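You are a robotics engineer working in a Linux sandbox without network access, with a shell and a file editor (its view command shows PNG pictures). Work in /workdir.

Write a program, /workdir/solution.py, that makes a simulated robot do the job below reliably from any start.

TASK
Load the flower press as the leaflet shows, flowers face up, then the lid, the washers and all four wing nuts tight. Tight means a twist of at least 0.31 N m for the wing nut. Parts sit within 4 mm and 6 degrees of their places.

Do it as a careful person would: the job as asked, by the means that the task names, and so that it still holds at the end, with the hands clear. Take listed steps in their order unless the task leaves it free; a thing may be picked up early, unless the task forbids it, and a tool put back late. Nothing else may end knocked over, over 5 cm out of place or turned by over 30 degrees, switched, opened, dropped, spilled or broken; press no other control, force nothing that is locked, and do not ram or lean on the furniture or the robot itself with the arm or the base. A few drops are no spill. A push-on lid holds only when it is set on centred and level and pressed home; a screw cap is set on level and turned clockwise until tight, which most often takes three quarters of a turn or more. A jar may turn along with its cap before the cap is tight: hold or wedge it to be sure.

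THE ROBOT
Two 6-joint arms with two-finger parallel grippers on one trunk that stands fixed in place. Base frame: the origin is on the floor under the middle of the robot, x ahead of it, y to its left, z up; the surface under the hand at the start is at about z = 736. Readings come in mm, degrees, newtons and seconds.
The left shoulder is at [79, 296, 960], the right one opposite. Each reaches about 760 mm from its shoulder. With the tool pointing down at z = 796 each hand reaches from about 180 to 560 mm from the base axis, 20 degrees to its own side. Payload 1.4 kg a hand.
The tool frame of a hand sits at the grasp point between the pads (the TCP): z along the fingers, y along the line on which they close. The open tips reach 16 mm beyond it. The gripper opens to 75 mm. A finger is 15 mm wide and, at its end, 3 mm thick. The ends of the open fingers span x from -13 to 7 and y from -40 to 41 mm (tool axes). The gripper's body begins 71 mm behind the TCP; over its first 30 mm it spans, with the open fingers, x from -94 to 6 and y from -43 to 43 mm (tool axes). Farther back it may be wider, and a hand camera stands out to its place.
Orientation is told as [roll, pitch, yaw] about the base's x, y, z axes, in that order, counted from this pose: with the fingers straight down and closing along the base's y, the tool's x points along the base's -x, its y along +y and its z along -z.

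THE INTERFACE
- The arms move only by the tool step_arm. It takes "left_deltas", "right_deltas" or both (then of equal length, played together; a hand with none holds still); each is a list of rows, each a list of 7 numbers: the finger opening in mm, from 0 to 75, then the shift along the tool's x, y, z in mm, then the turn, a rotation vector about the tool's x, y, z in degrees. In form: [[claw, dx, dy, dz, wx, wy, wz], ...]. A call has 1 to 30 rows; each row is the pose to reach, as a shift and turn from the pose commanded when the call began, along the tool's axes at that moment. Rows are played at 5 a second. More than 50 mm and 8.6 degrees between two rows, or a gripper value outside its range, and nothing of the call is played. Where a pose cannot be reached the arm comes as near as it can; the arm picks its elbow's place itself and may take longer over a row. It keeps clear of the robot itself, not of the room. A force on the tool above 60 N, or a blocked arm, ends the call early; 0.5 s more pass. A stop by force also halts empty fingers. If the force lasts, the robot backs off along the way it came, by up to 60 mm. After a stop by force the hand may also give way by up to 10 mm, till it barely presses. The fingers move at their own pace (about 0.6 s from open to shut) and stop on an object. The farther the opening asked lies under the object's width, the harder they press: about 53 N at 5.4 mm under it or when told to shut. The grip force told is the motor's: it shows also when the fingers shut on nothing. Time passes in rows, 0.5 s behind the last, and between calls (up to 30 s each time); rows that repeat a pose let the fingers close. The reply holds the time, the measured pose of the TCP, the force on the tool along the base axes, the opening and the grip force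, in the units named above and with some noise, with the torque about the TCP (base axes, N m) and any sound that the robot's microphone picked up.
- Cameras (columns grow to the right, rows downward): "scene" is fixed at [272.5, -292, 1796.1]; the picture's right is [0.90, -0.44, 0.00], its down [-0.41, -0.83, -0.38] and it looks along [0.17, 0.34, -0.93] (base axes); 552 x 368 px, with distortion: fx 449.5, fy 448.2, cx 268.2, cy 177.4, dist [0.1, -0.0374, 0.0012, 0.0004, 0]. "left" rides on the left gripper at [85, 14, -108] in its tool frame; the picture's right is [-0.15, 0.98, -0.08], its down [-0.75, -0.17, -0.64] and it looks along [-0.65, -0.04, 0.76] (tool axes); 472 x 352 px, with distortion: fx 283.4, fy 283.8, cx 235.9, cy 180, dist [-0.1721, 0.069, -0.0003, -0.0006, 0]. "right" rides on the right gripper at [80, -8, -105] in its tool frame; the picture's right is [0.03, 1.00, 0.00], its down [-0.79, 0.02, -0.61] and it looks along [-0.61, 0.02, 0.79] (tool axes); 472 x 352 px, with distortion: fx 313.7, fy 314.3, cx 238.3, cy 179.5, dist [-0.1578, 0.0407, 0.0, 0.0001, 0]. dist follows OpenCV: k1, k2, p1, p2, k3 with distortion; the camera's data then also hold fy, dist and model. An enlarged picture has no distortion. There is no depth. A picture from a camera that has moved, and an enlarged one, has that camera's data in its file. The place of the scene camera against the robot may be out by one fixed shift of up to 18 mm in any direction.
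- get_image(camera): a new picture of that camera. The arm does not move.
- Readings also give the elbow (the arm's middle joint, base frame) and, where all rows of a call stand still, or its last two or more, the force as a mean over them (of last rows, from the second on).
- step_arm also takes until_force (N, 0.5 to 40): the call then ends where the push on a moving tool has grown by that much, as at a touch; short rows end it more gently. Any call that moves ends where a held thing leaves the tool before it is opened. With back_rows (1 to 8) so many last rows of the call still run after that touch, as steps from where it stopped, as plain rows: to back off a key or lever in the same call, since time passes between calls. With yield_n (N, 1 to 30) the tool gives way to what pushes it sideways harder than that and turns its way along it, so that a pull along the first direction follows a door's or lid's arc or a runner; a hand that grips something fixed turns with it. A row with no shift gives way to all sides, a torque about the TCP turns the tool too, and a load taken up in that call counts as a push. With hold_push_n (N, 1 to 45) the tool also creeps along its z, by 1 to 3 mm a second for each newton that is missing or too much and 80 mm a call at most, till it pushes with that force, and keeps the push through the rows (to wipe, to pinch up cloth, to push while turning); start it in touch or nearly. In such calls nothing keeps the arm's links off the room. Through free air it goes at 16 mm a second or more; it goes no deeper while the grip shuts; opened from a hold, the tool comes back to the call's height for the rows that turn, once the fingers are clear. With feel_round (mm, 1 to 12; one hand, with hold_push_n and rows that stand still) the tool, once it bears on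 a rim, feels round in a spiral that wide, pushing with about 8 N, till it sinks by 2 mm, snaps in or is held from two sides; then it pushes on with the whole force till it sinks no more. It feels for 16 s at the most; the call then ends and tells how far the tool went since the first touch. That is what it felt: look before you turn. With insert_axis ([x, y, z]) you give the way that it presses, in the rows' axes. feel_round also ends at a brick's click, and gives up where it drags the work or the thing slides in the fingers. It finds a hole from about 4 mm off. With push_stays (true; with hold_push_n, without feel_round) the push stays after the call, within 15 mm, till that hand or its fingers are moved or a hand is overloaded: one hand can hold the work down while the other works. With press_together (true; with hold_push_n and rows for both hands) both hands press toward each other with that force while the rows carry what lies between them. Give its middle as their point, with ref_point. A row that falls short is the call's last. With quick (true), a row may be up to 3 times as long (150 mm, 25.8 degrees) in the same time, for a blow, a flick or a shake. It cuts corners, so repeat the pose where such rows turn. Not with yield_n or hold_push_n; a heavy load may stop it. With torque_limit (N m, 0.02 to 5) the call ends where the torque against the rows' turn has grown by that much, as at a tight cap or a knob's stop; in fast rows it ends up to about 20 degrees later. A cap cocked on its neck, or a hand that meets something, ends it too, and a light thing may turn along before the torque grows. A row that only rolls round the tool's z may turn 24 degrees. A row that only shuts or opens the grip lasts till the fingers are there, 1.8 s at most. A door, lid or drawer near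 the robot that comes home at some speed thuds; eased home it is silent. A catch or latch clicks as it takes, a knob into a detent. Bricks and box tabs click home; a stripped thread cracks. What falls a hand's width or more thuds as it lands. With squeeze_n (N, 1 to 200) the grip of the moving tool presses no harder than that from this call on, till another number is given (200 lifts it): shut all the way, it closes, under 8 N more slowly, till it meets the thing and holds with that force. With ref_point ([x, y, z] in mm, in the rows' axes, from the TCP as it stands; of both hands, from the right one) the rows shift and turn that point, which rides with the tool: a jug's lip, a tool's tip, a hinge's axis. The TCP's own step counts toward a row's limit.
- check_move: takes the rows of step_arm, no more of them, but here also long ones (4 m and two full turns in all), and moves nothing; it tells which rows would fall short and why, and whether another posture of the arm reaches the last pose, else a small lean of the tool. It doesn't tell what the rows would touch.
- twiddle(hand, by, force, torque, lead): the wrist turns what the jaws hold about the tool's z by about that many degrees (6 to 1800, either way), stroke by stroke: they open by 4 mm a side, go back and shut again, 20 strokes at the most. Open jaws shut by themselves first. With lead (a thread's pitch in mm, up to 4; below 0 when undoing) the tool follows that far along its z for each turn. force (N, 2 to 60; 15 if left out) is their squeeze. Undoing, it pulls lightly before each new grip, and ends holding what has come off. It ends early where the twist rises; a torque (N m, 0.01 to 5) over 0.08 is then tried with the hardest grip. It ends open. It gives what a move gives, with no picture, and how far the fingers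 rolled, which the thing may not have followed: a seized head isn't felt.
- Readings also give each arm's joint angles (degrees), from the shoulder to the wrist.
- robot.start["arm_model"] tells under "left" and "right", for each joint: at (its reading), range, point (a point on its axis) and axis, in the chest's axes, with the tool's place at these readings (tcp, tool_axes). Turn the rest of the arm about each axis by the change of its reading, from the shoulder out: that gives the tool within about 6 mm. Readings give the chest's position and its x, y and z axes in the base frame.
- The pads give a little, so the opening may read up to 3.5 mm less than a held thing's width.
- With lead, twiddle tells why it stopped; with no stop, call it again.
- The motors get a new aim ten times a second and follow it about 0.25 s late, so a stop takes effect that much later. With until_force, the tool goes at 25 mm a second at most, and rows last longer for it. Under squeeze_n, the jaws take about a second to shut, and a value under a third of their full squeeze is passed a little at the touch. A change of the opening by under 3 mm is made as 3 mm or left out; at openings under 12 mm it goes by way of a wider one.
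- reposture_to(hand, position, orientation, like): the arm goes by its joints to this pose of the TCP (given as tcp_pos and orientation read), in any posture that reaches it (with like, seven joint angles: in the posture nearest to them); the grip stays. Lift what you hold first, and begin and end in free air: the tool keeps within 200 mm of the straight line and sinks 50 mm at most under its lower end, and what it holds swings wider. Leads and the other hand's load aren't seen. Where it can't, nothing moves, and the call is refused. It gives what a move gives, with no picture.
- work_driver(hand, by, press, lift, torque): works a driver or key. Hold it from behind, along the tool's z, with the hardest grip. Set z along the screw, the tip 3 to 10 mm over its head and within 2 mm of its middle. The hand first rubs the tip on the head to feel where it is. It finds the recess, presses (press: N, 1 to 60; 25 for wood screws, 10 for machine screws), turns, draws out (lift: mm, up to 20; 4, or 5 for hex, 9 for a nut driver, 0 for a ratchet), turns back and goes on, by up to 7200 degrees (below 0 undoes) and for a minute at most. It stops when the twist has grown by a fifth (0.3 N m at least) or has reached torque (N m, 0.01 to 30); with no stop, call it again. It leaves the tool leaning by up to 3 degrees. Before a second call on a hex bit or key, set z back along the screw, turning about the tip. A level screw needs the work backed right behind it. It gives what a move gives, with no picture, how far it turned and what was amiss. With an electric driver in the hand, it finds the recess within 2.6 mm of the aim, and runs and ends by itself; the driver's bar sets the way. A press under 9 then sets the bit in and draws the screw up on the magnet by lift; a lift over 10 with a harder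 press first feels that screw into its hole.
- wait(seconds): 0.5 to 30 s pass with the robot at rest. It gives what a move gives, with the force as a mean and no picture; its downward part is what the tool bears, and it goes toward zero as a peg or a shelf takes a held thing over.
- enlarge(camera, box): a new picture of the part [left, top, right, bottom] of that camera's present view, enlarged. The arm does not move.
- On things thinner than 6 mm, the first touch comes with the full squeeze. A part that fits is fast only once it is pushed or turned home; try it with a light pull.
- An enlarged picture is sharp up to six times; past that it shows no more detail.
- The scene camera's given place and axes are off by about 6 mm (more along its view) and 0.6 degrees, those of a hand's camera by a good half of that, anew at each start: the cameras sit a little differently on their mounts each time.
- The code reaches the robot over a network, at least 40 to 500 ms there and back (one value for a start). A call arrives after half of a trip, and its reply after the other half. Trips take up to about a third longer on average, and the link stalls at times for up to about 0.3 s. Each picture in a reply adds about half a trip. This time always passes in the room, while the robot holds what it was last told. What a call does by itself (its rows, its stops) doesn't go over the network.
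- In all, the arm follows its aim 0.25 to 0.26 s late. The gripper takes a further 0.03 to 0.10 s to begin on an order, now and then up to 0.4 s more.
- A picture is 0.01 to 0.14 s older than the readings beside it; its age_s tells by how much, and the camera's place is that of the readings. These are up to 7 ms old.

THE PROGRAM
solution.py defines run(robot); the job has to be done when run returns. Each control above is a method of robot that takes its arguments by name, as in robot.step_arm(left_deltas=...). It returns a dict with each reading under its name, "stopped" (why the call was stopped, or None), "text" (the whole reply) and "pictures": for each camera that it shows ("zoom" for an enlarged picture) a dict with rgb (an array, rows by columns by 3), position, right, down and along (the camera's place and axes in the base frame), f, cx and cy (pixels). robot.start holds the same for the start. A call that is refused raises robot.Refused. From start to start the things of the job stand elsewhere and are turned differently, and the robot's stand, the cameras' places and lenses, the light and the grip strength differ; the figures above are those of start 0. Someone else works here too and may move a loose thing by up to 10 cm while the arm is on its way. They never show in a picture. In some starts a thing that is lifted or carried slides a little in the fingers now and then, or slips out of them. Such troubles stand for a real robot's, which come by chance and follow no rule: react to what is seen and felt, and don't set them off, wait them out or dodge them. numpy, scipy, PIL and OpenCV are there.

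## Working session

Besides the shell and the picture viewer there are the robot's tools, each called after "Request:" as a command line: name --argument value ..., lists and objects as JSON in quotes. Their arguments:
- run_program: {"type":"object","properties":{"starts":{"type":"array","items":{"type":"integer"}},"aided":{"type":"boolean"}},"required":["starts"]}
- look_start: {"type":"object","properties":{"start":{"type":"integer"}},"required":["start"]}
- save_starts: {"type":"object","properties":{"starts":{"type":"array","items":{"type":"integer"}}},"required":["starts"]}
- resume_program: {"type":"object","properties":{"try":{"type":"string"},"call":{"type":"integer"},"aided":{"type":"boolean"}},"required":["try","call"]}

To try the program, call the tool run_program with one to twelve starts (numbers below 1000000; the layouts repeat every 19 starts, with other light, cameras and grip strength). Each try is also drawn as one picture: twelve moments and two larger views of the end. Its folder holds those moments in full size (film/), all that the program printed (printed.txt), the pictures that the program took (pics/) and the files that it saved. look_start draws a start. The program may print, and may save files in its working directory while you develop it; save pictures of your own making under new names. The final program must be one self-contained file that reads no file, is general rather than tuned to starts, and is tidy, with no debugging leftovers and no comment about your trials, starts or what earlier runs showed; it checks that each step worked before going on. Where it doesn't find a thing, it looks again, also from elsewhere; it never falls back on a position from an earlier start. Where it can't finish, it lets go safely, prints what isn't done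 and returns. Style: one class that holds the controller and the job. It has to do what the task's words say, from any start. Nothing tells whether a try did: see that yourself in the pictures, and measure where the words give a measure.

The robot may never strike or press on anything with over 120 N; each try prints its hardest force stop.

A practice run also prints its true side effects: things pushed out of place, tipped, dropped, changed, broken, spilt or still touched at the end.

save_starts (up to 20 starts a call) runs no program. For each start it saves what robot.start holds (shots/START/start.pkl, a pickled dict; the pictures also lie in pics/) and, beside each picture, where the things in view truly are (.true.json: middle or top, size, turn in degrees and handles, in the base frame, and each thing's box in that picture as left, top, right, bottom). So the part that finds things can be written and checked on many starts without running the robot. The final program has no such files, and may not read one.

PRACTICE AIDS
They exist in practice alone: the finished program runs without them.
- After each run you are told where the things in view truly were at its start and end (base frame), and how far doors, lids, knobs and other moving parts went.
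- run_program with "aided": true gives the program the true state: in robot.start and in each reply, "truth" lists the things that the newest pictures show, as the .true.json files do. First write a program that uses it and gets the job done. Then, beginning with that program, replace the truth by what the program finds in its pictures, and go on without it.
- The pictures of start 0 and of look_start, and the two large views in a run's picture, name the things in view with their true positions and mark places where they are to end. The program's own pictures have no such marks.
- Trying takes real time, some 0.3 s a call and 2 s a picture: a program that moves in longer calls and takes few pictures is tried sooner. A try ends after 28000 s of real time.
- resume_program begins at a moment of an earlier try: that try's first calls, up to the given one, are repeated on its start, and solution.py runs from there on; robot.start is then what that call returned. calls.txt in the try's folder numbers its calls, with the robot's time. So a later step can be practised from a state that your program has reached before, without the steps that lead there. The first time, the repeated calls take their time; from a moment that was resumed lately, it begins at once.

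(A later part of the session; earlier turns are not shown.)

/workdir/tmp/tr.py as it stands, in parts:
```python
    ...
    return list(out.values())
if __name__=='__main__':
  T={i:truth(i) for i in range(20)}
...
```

Request:
run_program --starts '[4]' --aided true

```text
start 4: the program ran to its end; ended at 1 s after 12 calls; force stops 0; side effects: none; picture: runs/003_start4/film.png
truly, at the start (base frame, mm): flower press base middle [517.0, 9.0, 781.0], turned 95.0 degrees; spacer card middle [440.0, 213.0, 759.0], turned -104.0 degrees; daisy blotter middle [650.0, 171.0, 759.0], turned -87.0 degrees; spacer card middle [578.0, 187.0, 759.0], turned 86.0 degrees; pansy blotter middle [603.0, 325.0, 759.0], turned -109.0 degrees; spacer card middle [529.0, 335.0, 759.0], turned 69.0 degrees; fern blotter middle [672.0, 310.0, 759.0], turned 78.0 degrees; spacer card middle [510.0, 200.0, 759.0], turned 81.0 degrees; flower press lid middle [575.0, -191.0, 777.0], turned -20.0 degrees; thick washer middle [506.0, -137.0, 760.0], turned -99.0 degrees; thick washer middle [503.0, -251.0, 760.0], turned 86.0 degrees; thick washer middle [501.0, -301.0, 760.0], turned -86.0 degrees; wing nut middle [383.0, -85.0, 750.0], turned 32.0 degrees; wing nut middle [355.0, -382.0, 750.0], turned 25.0 degrees; wing nut middle [357.0, -229.0, 750.0], turned -117.0 degrees; wing nut middle [413.0, -298.0, 757.0], turned -174.0 degrees
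truly, at the end (base frame, mm): flower press base middle [517.0, 9.0, 781.0], turned 95.0 degrees; spacer card middle [440.0, 213.0, 759.0], turned -104.0 degrees; daisy blotter middle [650.0, 171.0, 759.0], turned -87.0 degrees; spacer card middle [578.0, 187.0, 759.0], turned 86.0 degrees; pansy blotter middle [603.0, 325.0, 759.0], turned -109.0 degrees; spacer card middle [529.0, 335.0, 759.0], turned 69.0 degrees; fern blotter middle [672.0, 310.0, 759.0], turned 78.0 degrees; spacer card middle [510.0, 200.0, 759.0], turned 81.0 degrees; flower press lid middle [575.0, -191.0, 777.0], turned -20.0 degrees; thick washer middle [506.0, -137.0, 760.0], turned -99.0 degrees; thick washer middle [503.0, -251.0, 760.0], turned 86.0 degrees; thick washer middle [501.0, -301.0, 760.0], turned -86.0 degrees; wing nut middle [383.0, -85.0, 750.0], turned 32.0 degrees; wing nut middle [355.0, -382.0, 750.0], turned 25.0 degrees; wing nut middle [357.0, -229.0, 750.0], turned -117.0 degrees; wing nut middle [413.0, -298.0, 757.0], turned -174.0 degrees
n', 'truth', 'pictures']) 6.05 times; it has an f, cx and cy of its own
{'position': array([   4.9, -745.6, 1096.9]), 'right': array([ 0.8132, -0.582 ,  0.    ]), 'down': array([-0.1729, -0.2415, -0.9549]), 'along': array([ 0.5557,  0.7765, -0.297 ]), 'f': 2815.0, 'cx': 336.4, 'cy': -396.6, 'age_s': 0.017, 'rgb': (372, 552, 3)}
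dict_keys(['stopped', 'text', '6.01 times; it has an f, cx and cy of its own', 'truth', 'pictures']) 6.01 times; it has an f, cx and cy of its own
{'position': array([   4.9, -745.6, 1096.9]), 'right': array([ 0.8132, -0.582 ,  0.    ]), 'down': array([-0.1729, -0.2415, -0.9549]), 'along': array([ 0.5557,  0.7765, -0.297 ]), 'f': 2822.7, 'cx': -17.6, 'cy': -421.6, 'age_s': 0.037, 'rgb': (372, 552, 3)}
dict_keys(['stopped', 'text', '6.03 times; it has an f, cx and cy of its own', 'truth', 'pictures']) 6.03 times; it has an f, cx and cy of its own
{'position': array([   4.9, -745.6, 1096.9]), 'right': array([ 0.8132, -0.582 ,  0.    ]), 'down': array([-0.1729, -0.2415, -0.9549]), 'along': array([ 0.5557,  0.7765, -0.297 ]), 'f': 2822.7, 'cx': -65.5, 'cy': 642.0, 'age_s': 0.036, 'rgb': (372, 552, 3)}
dict_keys(['stopped', 'text', '6.03 times; it has an f, cx and cy of its own', 'truth', 'pictures']) 6.03 times; it has an f, cx and cy of its own
{'position': array([   4.9, -745.6, 1096.9]), 'right': array([ 0.8132, -0.582 ,  0.    ]), 'down': array([-0.1729, -0.2415, -0.9549]), 'along': array([ 0.5557,  0.7765, -0.297 ]), 'f': 2843.3, 'cx': -410.3, 'cy': 587.2, 'age_s': 0.022, 'rgb': (372, 552, 3)}
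dict_keys(['stopped', 'text', '6.07 times; it has an f, cx and cy of its own', 'truth', 'pictures']) 6.07 times; it has an f, cx and cy of its own
{'position': array([   4.9, -745.6, 1096.9]), 'right': array([ 0.8132, -0.582 ,  0.    ]), 'down': array([-0.1729, -0.2415, -0.9549]), 'along': array([ 0.5557,  0.7765, -0.297 ]), 'f': 2817.6, 'cx': -23.5, 'cy': 399.5, 'age_s': 0.032, 'rgb': (372, 552, 3)}
dict_keys(['stopped', 'text', '6.02 times; it has an f, cx and cy of its own', 'truth', 'pictures']) 6.02 times; it has an f, cx and cy of its own
{'position': array([   4.9, -745.6, 1096.9]), 'right': array([ 0.8132, -0.582 ,  0.    ]), 'down': array([-0.1729, -0.2415, -0.9549]), 'along': array([ 0.5557,  0.7765, -0.297 ]), 'f': 2840.7, 'cx': -350.7, 'cy': 310.6, 'age_s': 0.041, 'rgb': (372, 552, 3)}
dict_keys(['stopped', 'text', '6.07 times; it has an f, cx and cy of its own', 'truth', 'pictures']) 6.07 times; it has an f, cx and cy of its own
```

```bash
cd /workdir; ls -R runs/003_start4; cat runs/003_start4/calls.txt; cat > tmp/sheet.py <<'E'
import sys,glob,cv2,numpy as np,os
def sheet(files,out,cols=3,scale=1.0):
    ims=[]
    for f in files:
        im=cv2.imread(f) if isinstance(f,str) else f
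        if scale!=1: im=cv2.resize(im,None,fx=scale,fy=scale,interpolation=cv2.INTER_AREA if scale<1 else cv2.INTER_CUBIC)
        if isinstance(f,str): cv2.putText(im,os.path.basename(f)[:-4],(3,14),0,0.5,(0,0,255),1)
        ims.append(im)
    H=max(i.shape[0] for i in ims);W=max(i.shape[1] for i in ims)
    rows=(len(ims)+cols-1)//cols
    m=np.zeros((rows*H,cols*W,3),np.uint8)
    for k,i in enumerate(ims): m[k//cols*H:k//cols*H+i.shape[0],k%cols*W:k%cols*W+i.shape[1]]=i
    cv2.imwrite(out,m)
if __name__=='__main__':
    sheet(sys.argv[3:],'/workdir/tmp/s.png',int(sys.argv[1]),float(sys.argv[2]))
E
python3 tmp/sheet.py 3 1 runs/003_start4/pics/*zoom*.png
```

```text
runs/003_start4:
calls.txt
film
film.png
pics
printed.txt
solution.py

runs/003_start4/film:
00_0s.png
01_0s.png
02_0s.png
03_0s.png
04_0s.png
05_0s.png
06_1s.png
07_1s.png
08_1s.png
09_1s.png
10_1s.png
11_1s.png

runs/003_start4/pics:
000_left.json
000_left.png
000_right.json
000_right.png
000_scene.json
000_scene.png
001_zoom.json
001_zoom.png
002_zoom.json
002_zoom.png
003_zoom.json
003_zoom.png
004_zoom.json
004_zoom.png
005_zoom.json
005_zoom.png
006_zoom.json
006_zoom.png
007_zoom.json
007_zoom.png
008_zoom.json
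008_zoom.png
009_zoom.json
009_zoom.png
010_zoom.json
010_zoom.png
011_zoom.json
011_zoom.png
012_zoom.json
012_zoom.png
1 0.1 s enlarge
2 0.2 s enlarge
3 0.3 s enlarge
4 0.4 s enlarge
5 0.5 s enlarge
6 0.6 s enlarge
7 0.7 s enlarge
8 0.8 s enlarge
9 0.9 s enlarge
10 1.1 s enlarge
11 1.2 s enlarge
12 1.3 s enlarge
```

View /workdir/tmp/s.png

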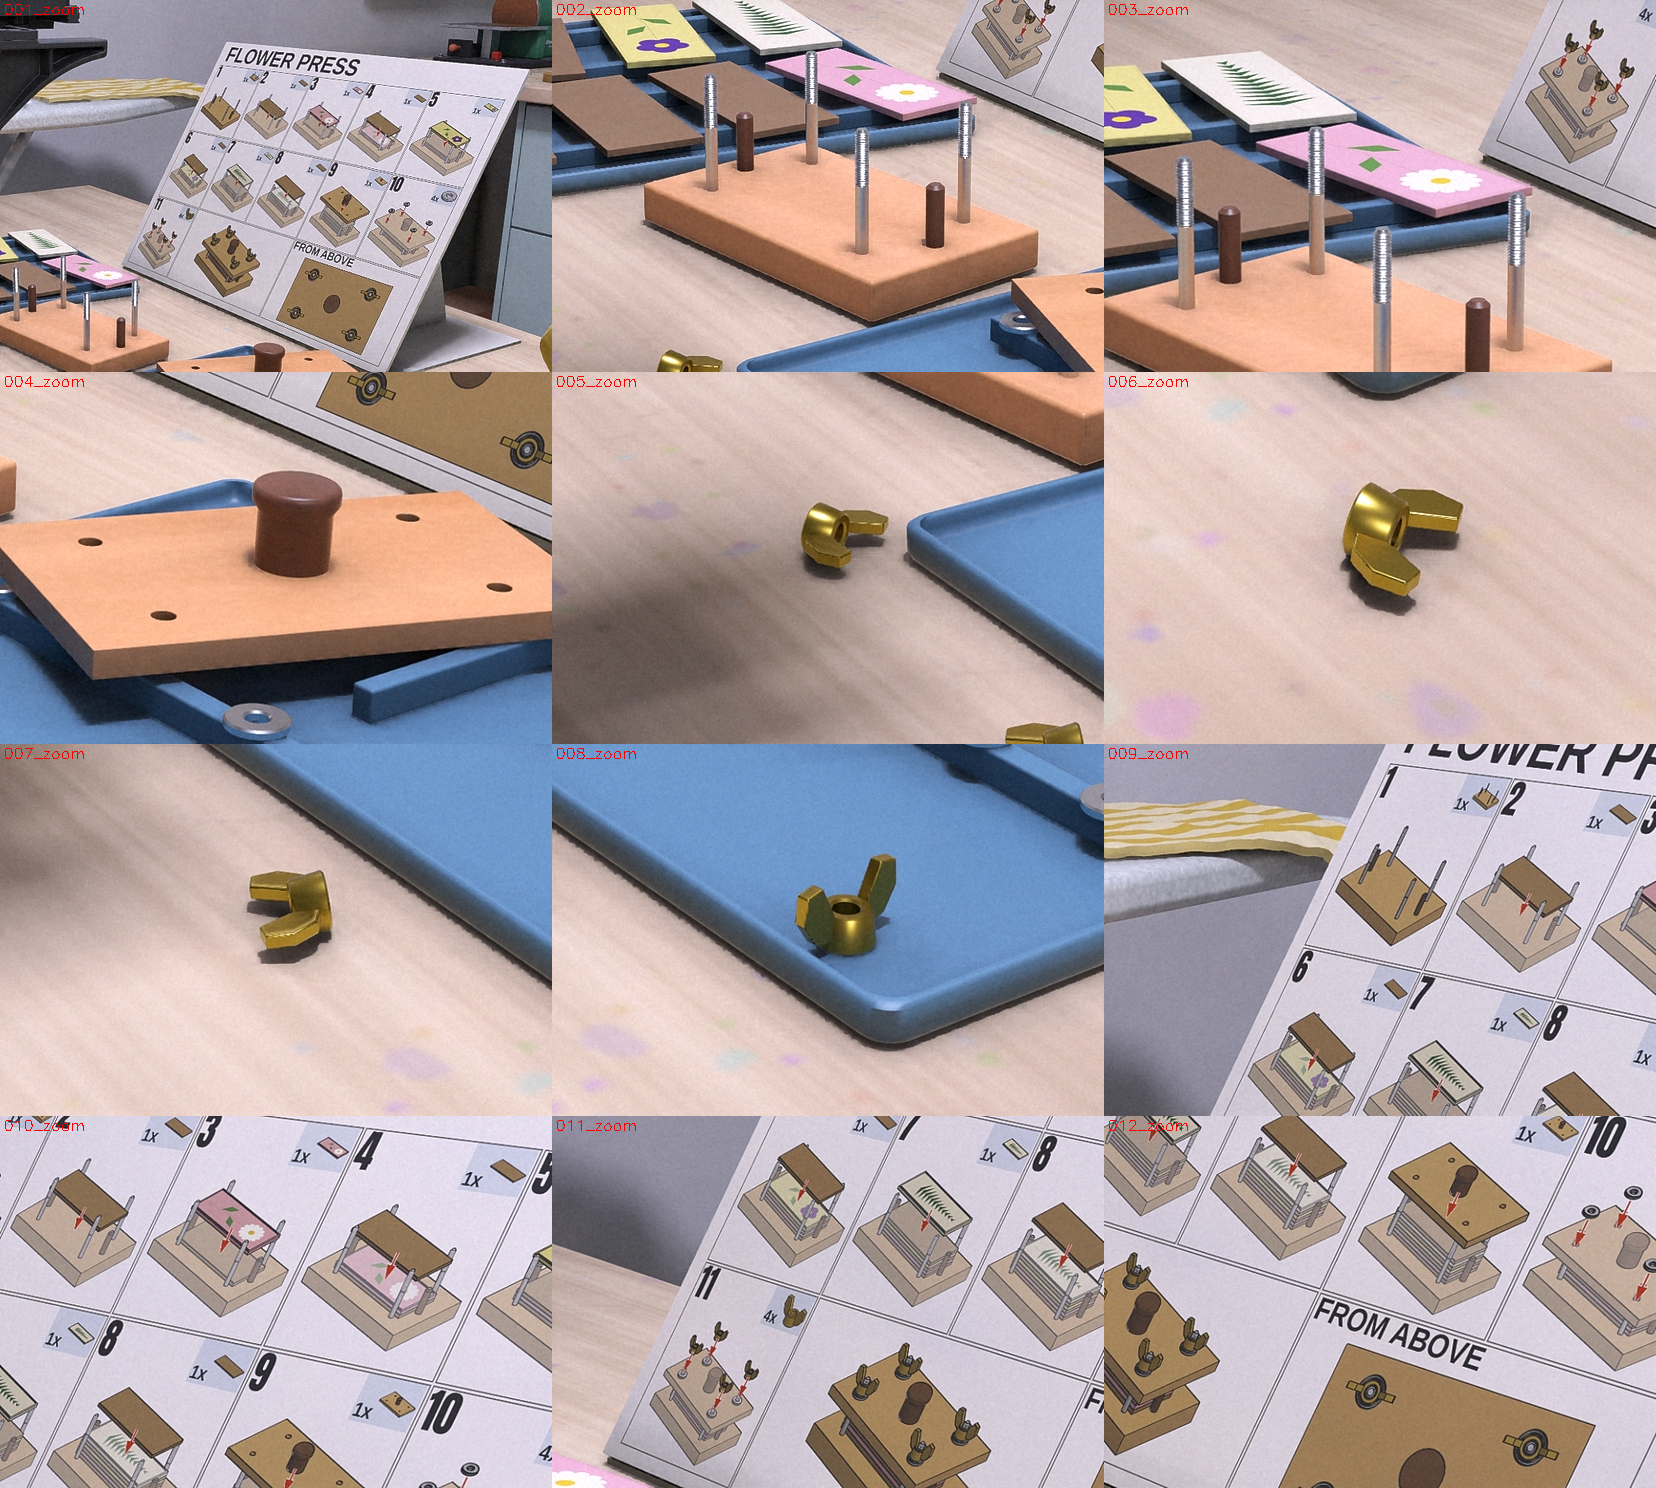

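View /workdir/runs/003_start4/film.png

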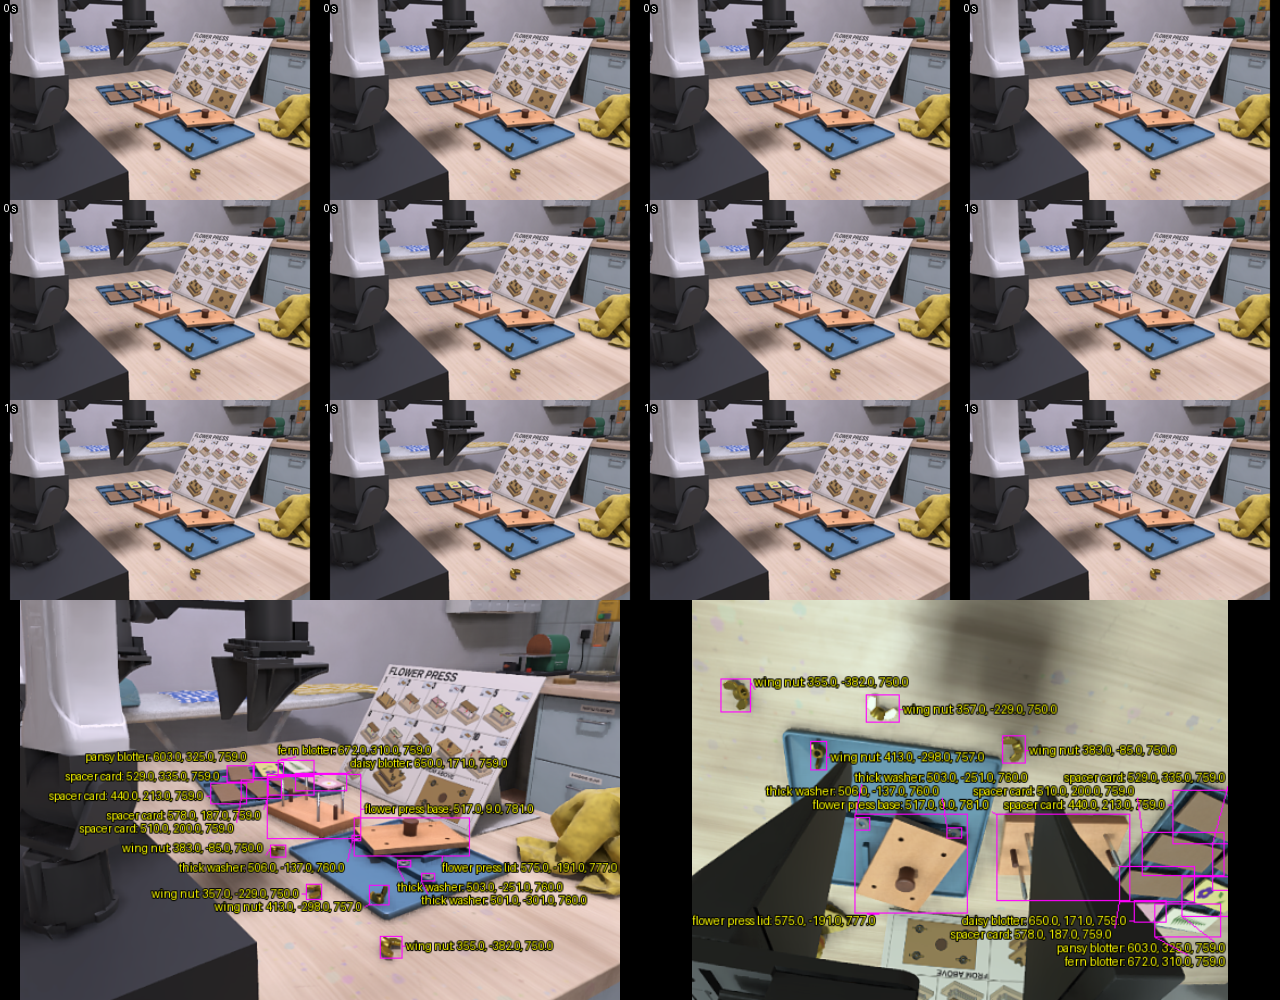

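```bash
cd /workdir; cat > tmp/mont2.py <<'E'
import pickle,numpy as np,cv2,json,sys
sys.path.insert(0,'tmp')
from sheet import sheet
from scipy.spatial.transform import Rotation as Ro
np.set_printoptions(precision=2,suppress=True,linewidth=200)
ims=[]
for i in range(20):
    s=pickle.load(open(f'shots/{i}/start.pkl','rb'))
    for h in ['left','right']:
        p=s['pictures'][h]
        if i in (2,7,9,10,17,18): ims.append(p['rgb'][...,::-1].copy())
        R=Ro.from_euler('xyz',s[h+'_orientation'],degrees=True).as_matrix()@np.diag([-1,1,-1])
        if i<8: print(i,h,R.T@(p['position']-s[h+'_tcp_pos']),R.T@p['right'],R.T@p['along'],p['f'],p['dist'][:2])
sheet(ims,'tmp/s.png',4,0.85)
E
python3 tmp/mont2.py
```

```text
0 left [  85.62   13.43 -107.72] [-0.15  0.98 -0.08] [-0.65 -0.04  0.76] 283.4 [-0.17  0.07]
0 right [  80.7    -8.29 -106.31] [ 0.02  1.   -0.  ] [-0.61  0.02  0.79] 313.7 [-0.16  0.04]
1 left [  78.66    8.97 -105.41] [-0.12  0.99 -0.03] [-0.56 -0.04  0.83] 334.2 [-0.18  0.05]
1 right [  84.78   -3.64 -109.17] [ 0.01  1.   -0.03] [-0.64  0.03  0.77] 275.7 [-0.14  0.04]
2 left [  84.73    3.64 -105.17] [-0.01  1.   -0.  ] [-0.6 -0.   0.8] 309.6 [-0.14  0.02]
2 right [  81.71   -5.25 -110.37] [0.13 0.99 0.1 ] [-0.65  0.01  0.76] 269.9 [-0.13  0.04]
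3 left [  86.63    2.47 -109.89] [-0.04  1.    0.  ] [-0.68 -0.03  0.74] 331.9 [-0.18  0.04]
3 right [  88.76  -10.35 -108.95] [ 0.07  1.   -0.  ] [-0.67  0.05  0.74] 308.7 [-0.2   0.06]
4 left [  81.32   10.55 -110.42] [-0.19  0.98 -0.01] [-0.63 -0.11  0.76] 310.6 [-0.19  0.06]
4 right [  87.5    -4.57 -107.25] [0.18 0.98 0.  ] [-0.58  0.1   0.81] 309.6 [-0.17  0.05]
5 left [  79.78    3.35 -106.95] [-0.22  0.98 -0.01] [-0.62 -0.13  0.77] 331.4 [-0.17  0.05]
5 right [  79.32   -9.56 -105.62] [0.12 0.99 0.02] [-0.61  0.05  0.79] 295.6 [-0.13  0.01]
6 left [  78.34   10.48 -105.5 ] [-0.12  0.99 -0.01] [-0.64 -0.07  0.76] 299.2 [-0.2   0.05]
6 right [  80.83   -5.64 -110.58] [ 0.08  0.99 -0.07] [-0.66  0.11  0.74] 323.6 [-0.16  0.04]
7 left [  81.33    7.93 -104.73] [-0.16  0.99 -0.03] [-0.62 -0.08  0.78] 342.9 [-0.17  0.03]
7 right [  79.59  -12.82 -108.53] [ 0.09  0.99 -0.08] [-0.59  0.12  0.8 ] 329.3 [-0.16  0.04]
```

View /workdir/tmp/s.png

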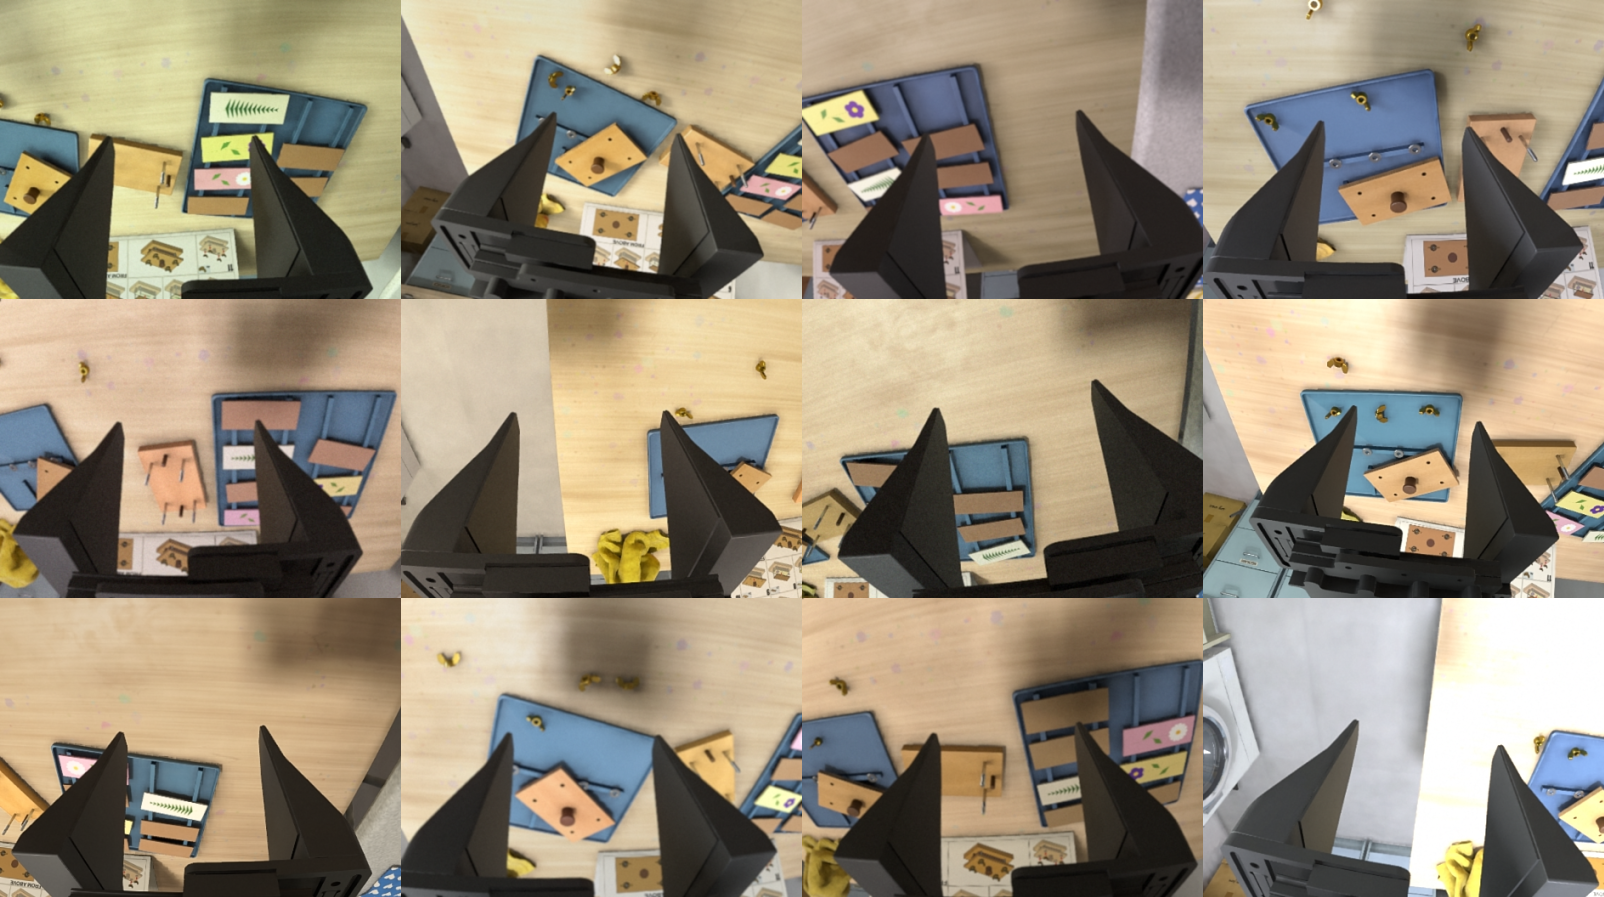

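```bash
cd /workdir; mkdir -p dev; cat > dev/kin.py <<'E'
import numpy as np, cv2
from scipy.spatial.transform import Rotation as Rot
DOWN=np.diag([-1.,1,-1])
def rot(v):
    return cv2.Rodrigues(np.radians(np.asarray(v,float)))[0]
def rotvec(R):
    return np.degrees(Rot.from_matrix(R).as_rotvec())
def pose(R=None,p=(0,0,0)):
    T=np.eye(4)
    if R is not None: T[:3,:3]=R
    T[:3,3]=p; return T
def inv(T):
    return pose(T[:3,:3].T,-T[:3,:3].T@T[:3,3])
def apply(T,P): return np.asarray(P,float)@T[:3,:3].T+T[:3,3]
REAL=[0,1,3,4,5,6]
class Kin:
    def __init__(s,m,chest):
        s.at=np.array(m['at'])[REAL]; s.rng=np.array(m['range'])[REAL]
        s.pt=np.array(m['point'])[REAL]+chest; a=np.array(m['axis'])[REAL]; s.ax=a/np.linalg.norm(a,axis=1)[:,None]
        s.T0=pose(Rot.from_matrix(np.array(m['tool_axes']).T).as_matrix(),np.array(m['tcp'])+chest)
    def fk(s,q,full=False):
        T=np.eye(4); A=np.zeros((6,3)); P=np.zeros((6,3))
        for i in range(6):
            A[i]=T[:3,:3]@s.ax[i]; P[i]=T[:3,:3]@s.pt[i]+T[:3,3]
            R=rot(s.ax[i]*(q[i]-s.at[i])); T=T@pose(R,s.pt[i]-R@s.pt[i])
        T=T@s.T0
        return (T,A,P) if full else T
    def jac(s,q):
        T,A,P=s.fk(q,True)
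        return T,np.vstack([np.radians(np.cross(A,T[:3,3]-P)).T,A.T])
    def ik(s,G,q=None,n=40):
        if q is None: q=s.at
        q=np.array(q,float); W=np.array([1,1,1,3,3,3.])
        for _ in range(n):
            T,J=s.jac(q)
            e=np.r_[G[:3,3]-T[:3,3],rotvec(G[:3,:3]@T[:3,:3].T)]*W
            if np.linalg.norm(e)<0.02: break
            J=J*W[:,None]
            d=np.linalg.solve(J.T@J+0.02*np.eye(6),J.T@e)
            d*=min(1,20/np.abs(d).max())
            q=np.clip(q+d,s.rng[:,0],s.rng[:,1])
        return q,np.linalg.norm(e)
def tool(p,yaw=0,pitch=0,roll=0):
    "pitch>0: fingers lean away from the camera side (outward at yaw 0)"
    return pose(rot([0,0,yaw])@rot([0,-pitch,0])@rot([roll,0,0])@DOWN,p)
E
cat > tmp/reach.py <<'E'
import sys,pickle; sys.path.insert(0,'dev')
from kin import *
np.set_printoptions(precision=1,suppress=True,linewidth=200)
s=pickle.load(open('shots/0/start.pkl','rb'))
K=Kin(s['arm_model']['right'],np.array([0,0,960]))
for i in range(1,8):
    t=pickle.load(open(f'shots/{i}/start.pkl','rb'))
    T=K.fk(np.array(t['right_joint angles'])[REAL]); print(T[:3,3]-t['right_tcp_pos'], t['chest position'])
for z in (760,820,880):
  for yaw in (0,45,90,115):
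    o=[]
    for lean in (-40,-20,0,5,10,20,30,45,60):
        q=np.array([0,30,100,50,90,yaw*1.0]); rs=[]
        for r in range(100,800,5):
            G=pose(rot([0,-lean,0])@rot([0,0,yaw])@DOWN,[60+r,-300,z])
            q2,e=K.ik(G,q)
            if e<0.5: rs.append(r); q=q2
        o.append((lean,min(rs),max(rs)) if rs else None)
    print(z,yaw,o)
for r in (250,300,350,400,440,470,485):
    print(r,K.ik(tool([60+r,-300,810])))
E
python3 tmp/reach.py
```

```text
[-0.  -0.2  0.1] [0.1, 0.1, 960.0]
[-0.2 -0.  -0.1] [0.0, 0.1, 959.9]
[-0.7 -0.4 -0. ] [-0.2, 0.2, 960.1]
[-0.2 -0.2 -0.2] [-0.1, -0.1, 960.0]
[-0.  -0.3  0.3] [-0.0, -0.1, 960.2]
[-0.   0.  -0.1] [-0.1, 0.2, 960.0]
[0.2 0.1 0.1] [0.0, -0.0, 960.3]
760 0 [(-40, 100, 305), (-20, 100, 405), (0, 100, 490), (5, 100, 510), (10, 100, 530), (20, 140, 575), (30, 185, 615), (45, 245, 675), (60, 315, 720)]
760 45 [(-40, 100, 310), (-20, 100, 415), (0, 100, 500), (5, 100, 520), (10, 100, 545), (20, 145, 585), (30, 195, 625), (45, 250, 680), (60, 100, 725)]
760 90 [None, None, (0, 100, 530), (5, 110, 550), (10, 130, 575), (20, 175, 615), (30, 220, 655), (45, 265, 700), (60, 100, 735)]
760 115 [None, None, None, None, None, None, None, None, None]
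820 0 [(-40, 100, 280), (-20, 100, 385), (0, 100, 480), (5, 100, 500), (10, 100, 520), (20, 100, 565), (30, 100, 610), (45, 220, 670), (60, 290, 720)]
820 45 [(-40, 100, 285), (-20, 100, 395), (0, 100, 495), (5, 100, 515), (10, 100, 535), (20, 100, 580), (30, 100, 620), (45, 235, 680), (60, 295, 725)]
820 90 [None, None, None, None, (10, 155, 565), (20, 100, 610), (30, 180, 650), (45, 265, 700), (60, 100, 740)]
820 115 [None, None, None, None, None, None, None, None, None]
880 0 [(-40, 100, 230), (-20, 100, 350), (0, 100, 460), (5, 100, 485), (10, 100, 505), (20, 100, 550), (30, 100, 595), (45, 125, 660), (60, 240, 715)]
880 45 [(-40, 100, 230), (-20, 100, 355), (0, 100, 475), (5, 100, 495), (10, 100, 520), (20, 100, 560), (30, 100, 605), (45, 100, 670), (60, 100, 720)]
880 90 [None, None, None, None, None, (20, 100, 595), (30, 100, 635), (45, 100, 695), (60, 100, 740)]
880 115 [None, None, None, None, None, None, None, None, None]
250 (array([  0. ,  17.7, 125.9,  36.5,  90. ,  -0. ]), np.float64(0.0027092844722974053))
300 (array([ -0. ,  26.6, 112.5,  40.9,  90. ,  -0. ]), np.float64(0.002443852883300335))
350 (array([-0. , 35.8, 97.4, 46.8, 90. , -0. ]), np.float64(0.005598211396328996))
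400 (array([-0. , 45.9, 79.6, 54.5, 90. , -0. ]), np.float64(0.000556160513000797))
440 (array([-0. , 55.9, 61.2, 63. , 90. , -0. ]), np.float64(0.008086312494076296))
470 (array([-0. , 66.6, 40.6, 72.9, 90. , -0. ]), np.float64(0.0022721113853797514))
485 (array([-0. , 79.9, 13.8, 86.2, 90. , -0. ]), np.float64(0.4484281980984293))
```

```bash
cd /workdir; cat > dev/rig.py <<'E'
import numpy as np, pickle, time
from kin import *
np.set_printoptions(precision=1,suppress=True,linewidth=200)
class Rig:
    def __init__(s,robot,cmd=None):
        s.robot=robot; s.r=robot.start; s.log=[]; s.n=0
        am=robot.start.get('arm_model') or pickle.load(open('/workdir/shots/0/start.pkl','rb'))['arm_model']
        s.K={h:Kin(am[h],np.array([0,0,960.])) for h in('left','right')}
        s.cmd=cmd or {h:s.read(h) for h in s.K}; s.claw={h:s.r[h+'_opening'] for h in s.K}
        s.keep('start',{},robot.start)
    def read(s,h,r=None):
        r=r or s.r
        return pose(Rot.from_euler('xyz',r[h+'_orientation'],degrees=True).as_matrix()@DOWN,r[h+'_tcp_pos'])
    def q(s,h): return np.array(s.r[h+'_joint angles'])[REAL]
    def keep(s,name,kw,r):
        d=dict(r); d['name']=name; d['kw']=kw; d['cmd']={h:T.copy() for h,T in s.cmd.items()}; d['n']=s.n
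        d['state']={k:v for k,v in s.r.items() if k not in('pictures','truth','text')}
        s.log.append(d)
    def call(s,name,**kw):
        t=time.time(); r=getattr(s.robot,name)(**kw); s.n+=1
        if 'left_tcp_pos' in r: s.r=r
        s.keep(name,kw,r); s.log[-1]['real']=time.time()-t
        return r
    def save(s): pickle.dump(s.log,open('log.pkl','wb'))
    def go(s,h,G=None,claw=None,v=30,w=6,hold=0,n=None,**kw):
        if claw is not None: s.claw[h]=claw
        if G is None: G=s.cmd[h]
        D=inv(s.cmd[h])@G; rv=rotvec(D[:3,:3]); d=D[:3,3]
        n=n or int(max(1,np.ceil(np.linalg.norm(d)/v),np.ceil(np.linalg.norm(rv)/w)))
        if n+hold>30:
            s.go(h,s.cmd[h]@pose(rot(rv/2),d/2),v=v,w=w,**kw); return s.go(h,G,v=v,w=w,hold=hold,**kw)
        rows=[[float(s.claw[h])]+[float(x) for x in np.r_[d,rv]*min(1,(i+1)/n)] for i in range(n+hold)]
        s.cmd[h]=G.copy()
        r=s.call('step_arm',**{h+'_deltas':rows},**kw)
        if r['stopped']: print('STOP',r['stopped'])
        return r
    def err(s,h):
        T=s.read(h); G=s.cmd[h]
        return np.r_[T[:3,3]-G[:3,3],rotvec(T[:3,:3]@G[:3,:3].T)]
E
cat > solution.py <<'E'
import sys,os; sys.path.insert(0,'/workdir/dev')
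from rig import *
def run(robot):
    print(os.getcwd())
    g=Rig(robot)
    r=g.go('right',tool([330,-200,900])); print(r['text'],r['pictures'].keys(),g.err('right'),g.log[-1]['real'])
    r=g.call('get_image',camera='right'); print(r['text'],r.keys(),g.log[-1]['real'])
    r=g.call('enlarge',camera='right',box=[0,0,472,352]); print(r['text'],{k:(v if k!='rgb' else v.shape) for k,v in r['pictures']['zoom'].items()},g.log[-1]['real'])
    r=g.go('right',tool([400,-240,800])); print(g.err('right'))
    r=g.call('get_image',camera='right')
    r=g.call('enlarge',camera='right',box=[118,60,354,236])
    r=g.go('right',claw=20,hold=3); print(g.err('right'))
    r=g.call('enlarge',camera='right',box=[188,100,306,188])
    r=g.go('right',claw=0,hold=3); print(g.err('right'),r['text'])
    r=g.call('enlarge',camera='right',box=[188,100,306,188])
    r=g.go('right',claw=20,hold=3)
    r=g.go('left',tool([330,60,900],-80,30)); print(g.err('left'))
    r=g.go('left',tool([380,-30,830],-80,35)); print(g.err('left'))
    r=g.call('get_image',camera='left')
    r=g.call('enlarge',camera='left',box=[118,90,354,266])
    r=g.go('right',tool([400,-240,800],90)); print(g.err('right'))
    r=g.call('get_image',camera='left')
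    r=g.call('enlarge',camera='left',box=[118,90,354,266])
    r=g.call('get_image',camera='scene')
    r=g.call('check_move',right_deltas=[[20,0,0,0,0,0,60],[20,0,300,0,0,0,0]]); print(r['text'])
    print([round(l.get('real',0),1) for l in g.log])
    g.save()
E
```

```text
(no output)
```

Request:
run_program --starts '[0]' --aided true

```text
start 0: the program ran to its end; ended at 19 s after 20 calls; force stops 0; side effects: none; picture: runs/004_start0/film.png
truly, at the start (base frame, mm): flower press base middle [547.0, 99.0, 772.0], turned 51.0 degrees; spacer card middle [609.0, 291.0, 751.0], turned -102.0 degrees; daisy blotter middle [679.0, 271.0, 751.0], turned 69.0 degrees; spacer card middle [457.0, 327.0, 751.0], turned 71.0 degrees; pansy blotter middle [636.0, 433.0, 751.0], turned -86.0 degrees; spacer card middle [560.0, 447.0, 751.0], turned 87.0 degrees; fern blotter middle [717.0, 417.0, 751.0], turned 83.0 degrees; spacer card middle [535.0, 310.0, 751.0], turned -102.0 degrees; flower press lid middle [602.0, -122.0, 767.0], turned -94.0 degrees; thick washer middle [534.0, -56.0, 752.0], turned -92.0 degrees; thick washer middle [532.0, -107.0, 752.0], turned 79.0 degrees; thick washer middle [529.0, -166.0, 752.0], turned -96.0 degrees; thick washer middle [525.0, -224.0, 752.0], turned -68.0 degrees; wing nut middle [404.0, -6.0, 742.0], turned 14.0 degrees; wing nut middle [448.0, -288.0, 742.0], turned 86.0 degrees; wing nut middle [386.0, -202.0, 741.0], turned -60.0 degrees
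truly, at the end (base frame, mm): flower press base middle [547.0, 99.0, 772.0], turned 51.0 degrees; spacer card middle [609.0, 291.0, 751.0], turned -102.0 degrees; daisy blotter middle [679.0, 271.0, 751.0], turned 69.0 degrees; spacer card middle [457.0, 327.0, 751.0], turned 71.0 degrees; pansy blotter middle [636.0, 433.0, 751.0], turned -86.0 degrees; spacer card middle [560.0, 447.0, 751.0], turned 87.0 degrees; fern blotter middle [717.0, 417.0, 751.0], turned 83.0 degrees; spacer card middle [535.0, 310.0, 751.0], turned -102.0 degrees; flower press lid middle [602.0, -122.0, 767.0], turned -94.0 degrees; thick washer middle [534.0, -56.0, 752.0], turned -92.0 degrees; thick washer middle [532.0, -107.0, 752.0], turned 79.0 degrees; thick washer middle [529.0, -166.0, 752.0], turned -96.0 degrees; thick washer middle [525.0, -224.0, 752.0], turned -68.0 degrees; wing nut middle [404.0, -6.0, 742.0], turned 14.0 degrees; wing nut middle [448.0, -288.0, 742.0], turned 86.0 degrees; wing nut middle [386.0, -202.0, 741.0], turned -60.0 degrees
/workdir/runs/004_start0
time_s: 2.4
left_tcp_pos: [321.4, 233.1, 957.9]
left_orientation: [0.6, -0.4, -0.3]
left_force: [-0.1, 0.3, 0.2]
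left_ft_torque: [0.01, -0.03, -0.05]
left_opening: 75.0
left_grip_force: 0.1
left_joint angles: [12.8, 8.8, 0.0, 100.1, 70.9, 90.7, 12.5]
left_elbow: [119.0, 286.9, 1221.2]
right_tcp_pos: [324.6, -205.6, 902.7]
right_orientation: [0.3, 0.8, 1.4]
right_force: [-3.5, -0.9, -1.3]
right_ft_torque: [-0.04, 0.08, 0.07]
right_opening: 75.0
right_grip_force: 0.1
right_joint angles: [17.0, 14.1, 0.0, 106.6, 59.9, 89.5, 15.5]
right_elbow: [140.9, -275.0, 1216.1]
right joints allow a turn about the tool's z of: [100.0, -140.0]
chest position: [0.1, -0.1, 960.0]
chest axes: [[1.0, 0.0, 0.0], [0.0, 1.0, 0.0], [0.0, 0.0, 1.0]] dict_keys([]) [-5.4 -5.6  2.7  0.3  0.8  1.4] 1.3984804153442383
taken dict_keys(['stopped', 'text', 'taken', 'truth', 'pictures']) 0.4181804656982422
0.87 times; it has an f, cx and cy of its own {'position': array([ 245.9, -214.1, 1009.4]), 'right': array([-0.,  1.,  0.]), 'down': array([0.8, 0. , 0.6]), 'along': array([ 0.6,  0. , -0.8]), 'f': 272.7, 'cx': 238.6, 'cy': 179.0, 'age_s': 0.043, 'rgb': (351, 472, 3)} 0.30223655700683594
[-9.6  1.7  3.3  0.1  1.1 -0.7]
[-4.   2.   3.9  0.3  0.1 -0.2]
[-3.6  2.2  3.8  0.3 -0.  -0.2] time_s: 7.8
left_tcp_pos: [321.4, 233.1, 957.9]
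left_orientation: [0.6, -0.4, -0.3]
left_force: [0.2, -0.1, 0.1]
left_mean force: [0.15, 0.22, -0.16]
left_ft_torque: [-0.01, 0.0, -0.01]
left_opening: 75.0
left_grip_force: 0.0
left_joint angles: [12.8, 8.8, 0.0, 100.1, 70.9, 90.7, 12.5]
left_elbow: [119.0, 286.9, 1221.2]
right_tcp_pos: [396.4, -237.8, 803.8]
right_orientation: [0.3, 0.0, -0.2]
right_force: [-4.1, 2.1, 0.5]
right_mean force: [-3.39, 0.36, 1.13]
right_ft_torque: [0.01, 0.06, -0.02]
right_opening: 0.0
right_grip_force: 40.9
right_joint angles: [9.1, 34.8, 0.0, 100.7, 44.5, 89.7, 9.4]
right_elbow: [228.9, -273.1, 1177.1]
right joints allow a turn about the tool's z of: [110.0, -130.0]
chest position: [0.1, -0.1, 960.0]
chest axes: [[1.0, 0.0, 0.0], [0.0, 1.0, 0.0], [0.0, 0.0, 1.0]]
[1.5 4.7 7.4 0.5 0.  2.5]
[-4.6 11.5 -1.4  1.6  0.1  0. ]
[-4.2 -2.  -5.5 -0.1  1.5 -3. ]
right hand would fall short: row 2 (row 2: the arm would meet the robot's body; short by 100.0 mm and 20.0 degrees; no clear posture reaches the last pose from here)
[0, 1.4, 0.4, 0.3, 0.9, 0.3, 0.3, 1.0, 0.5, 0.8, 0.3, 0.8, 2.0, 1.1, 0.6, 0.4, 2.0, 0.6, 0.3, 0.4, 0.1]
```

```bash
cd /workdir; python3 tmp/sheet.py 4 0.85 $(ls runs/004_start0/pics/*.png | tail -n +4)
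```

```text
(no output)
```

View /workdir/tmp/s.png

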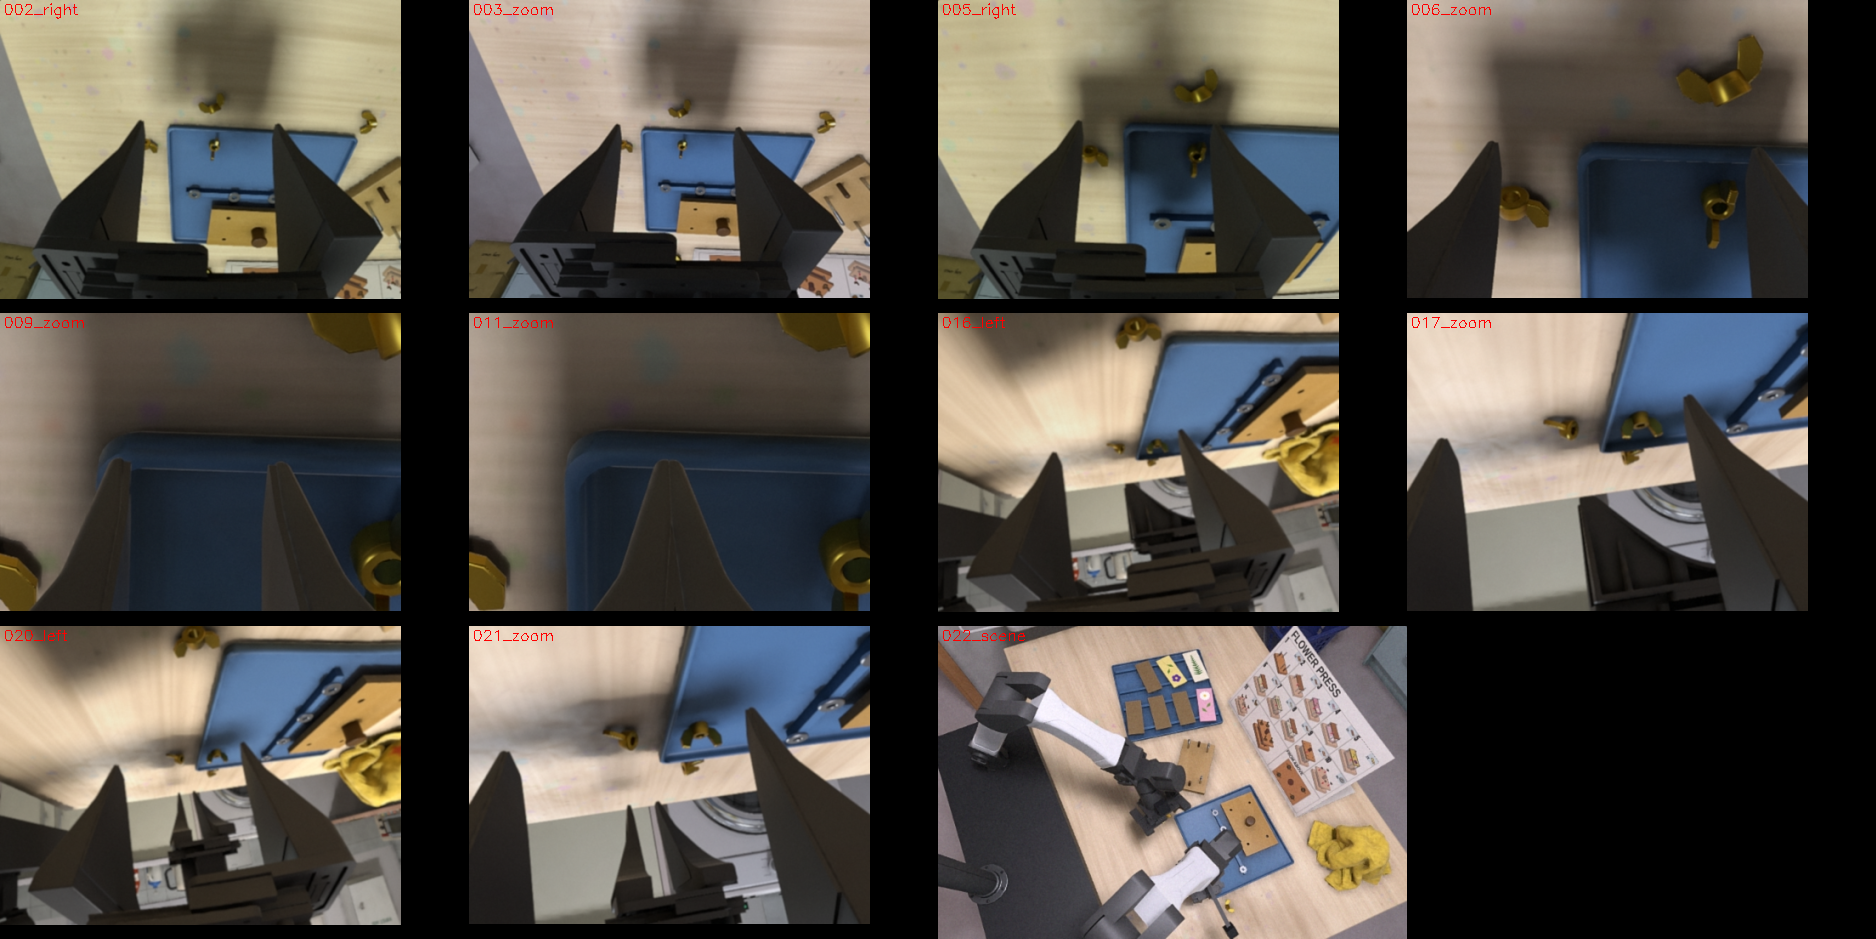

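```bash
cd /workdir; cat >> dev/kin.py <<'E'
def ik_closed(K,G,side):
    "seed for the numeric IK"
    best=None
    for y in (0,-80,80):
        w=G[:3,3]-G[:3,2]*200-K.pt[0]
        az=np.degrees(np.arctan2(w[1],w[0]))*K.ax[0][2]
        q,e=K.ik(G,[az,35,95,50,90,y])
        if best is None or e<best[1]: best=(q,e)
        if e<0.1: break
    return best
E
cat > solution.py <<'E'
import sys,os; sys.path.insert(0,'/workdir/dev')
from rig import *
def run(robot):
    g=Rig(robot); rs=np.random.RandomState(1)
    park={'left':tool([130,560,960],70),'right':tool([130,-560,960],-70)}
    for h in park: g.go(h,park[h])
    g.call('get_image',camera='scene')
    g.call('enlarge',camera='scene',box=[0,0,552,368])
    for j in range(3):
        for i in range(3): g.call('enlarge',camera='scene',box=[i*176,j*117,i*176+200,j*117+133])
    for h,sg in (('right',-1),('left',1)):
        g.go(h,tool([300,sg*300,950]))
        k=0
        while k<45:
            p=[rs.uniform(280,560),sg*rs.uniform(-60,400),rs.uniform(850,940)]
            az=np.degrees(np.arctan2(p[1]-sg*300,p[0]-60))
            G=tool(p,az+rs.uniform(-100,100),rs.uniform(-25,20),rs.uniform(-20,20))
            q,e=ik_closed(g.K[h],G,h)
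            if e>0.1: continue
            k+=1
            g.go(h,g.K[h].fk((q+g.q(h))/2))
            g.go(h,G,hold=3)
            g.call('enlarge',camera=h,box=[0,0,472,352])
        g.go(h,tool([300,sg*300,950])); g.go(h,park[h])
    g.save()
E
```

```text
(no output)
```

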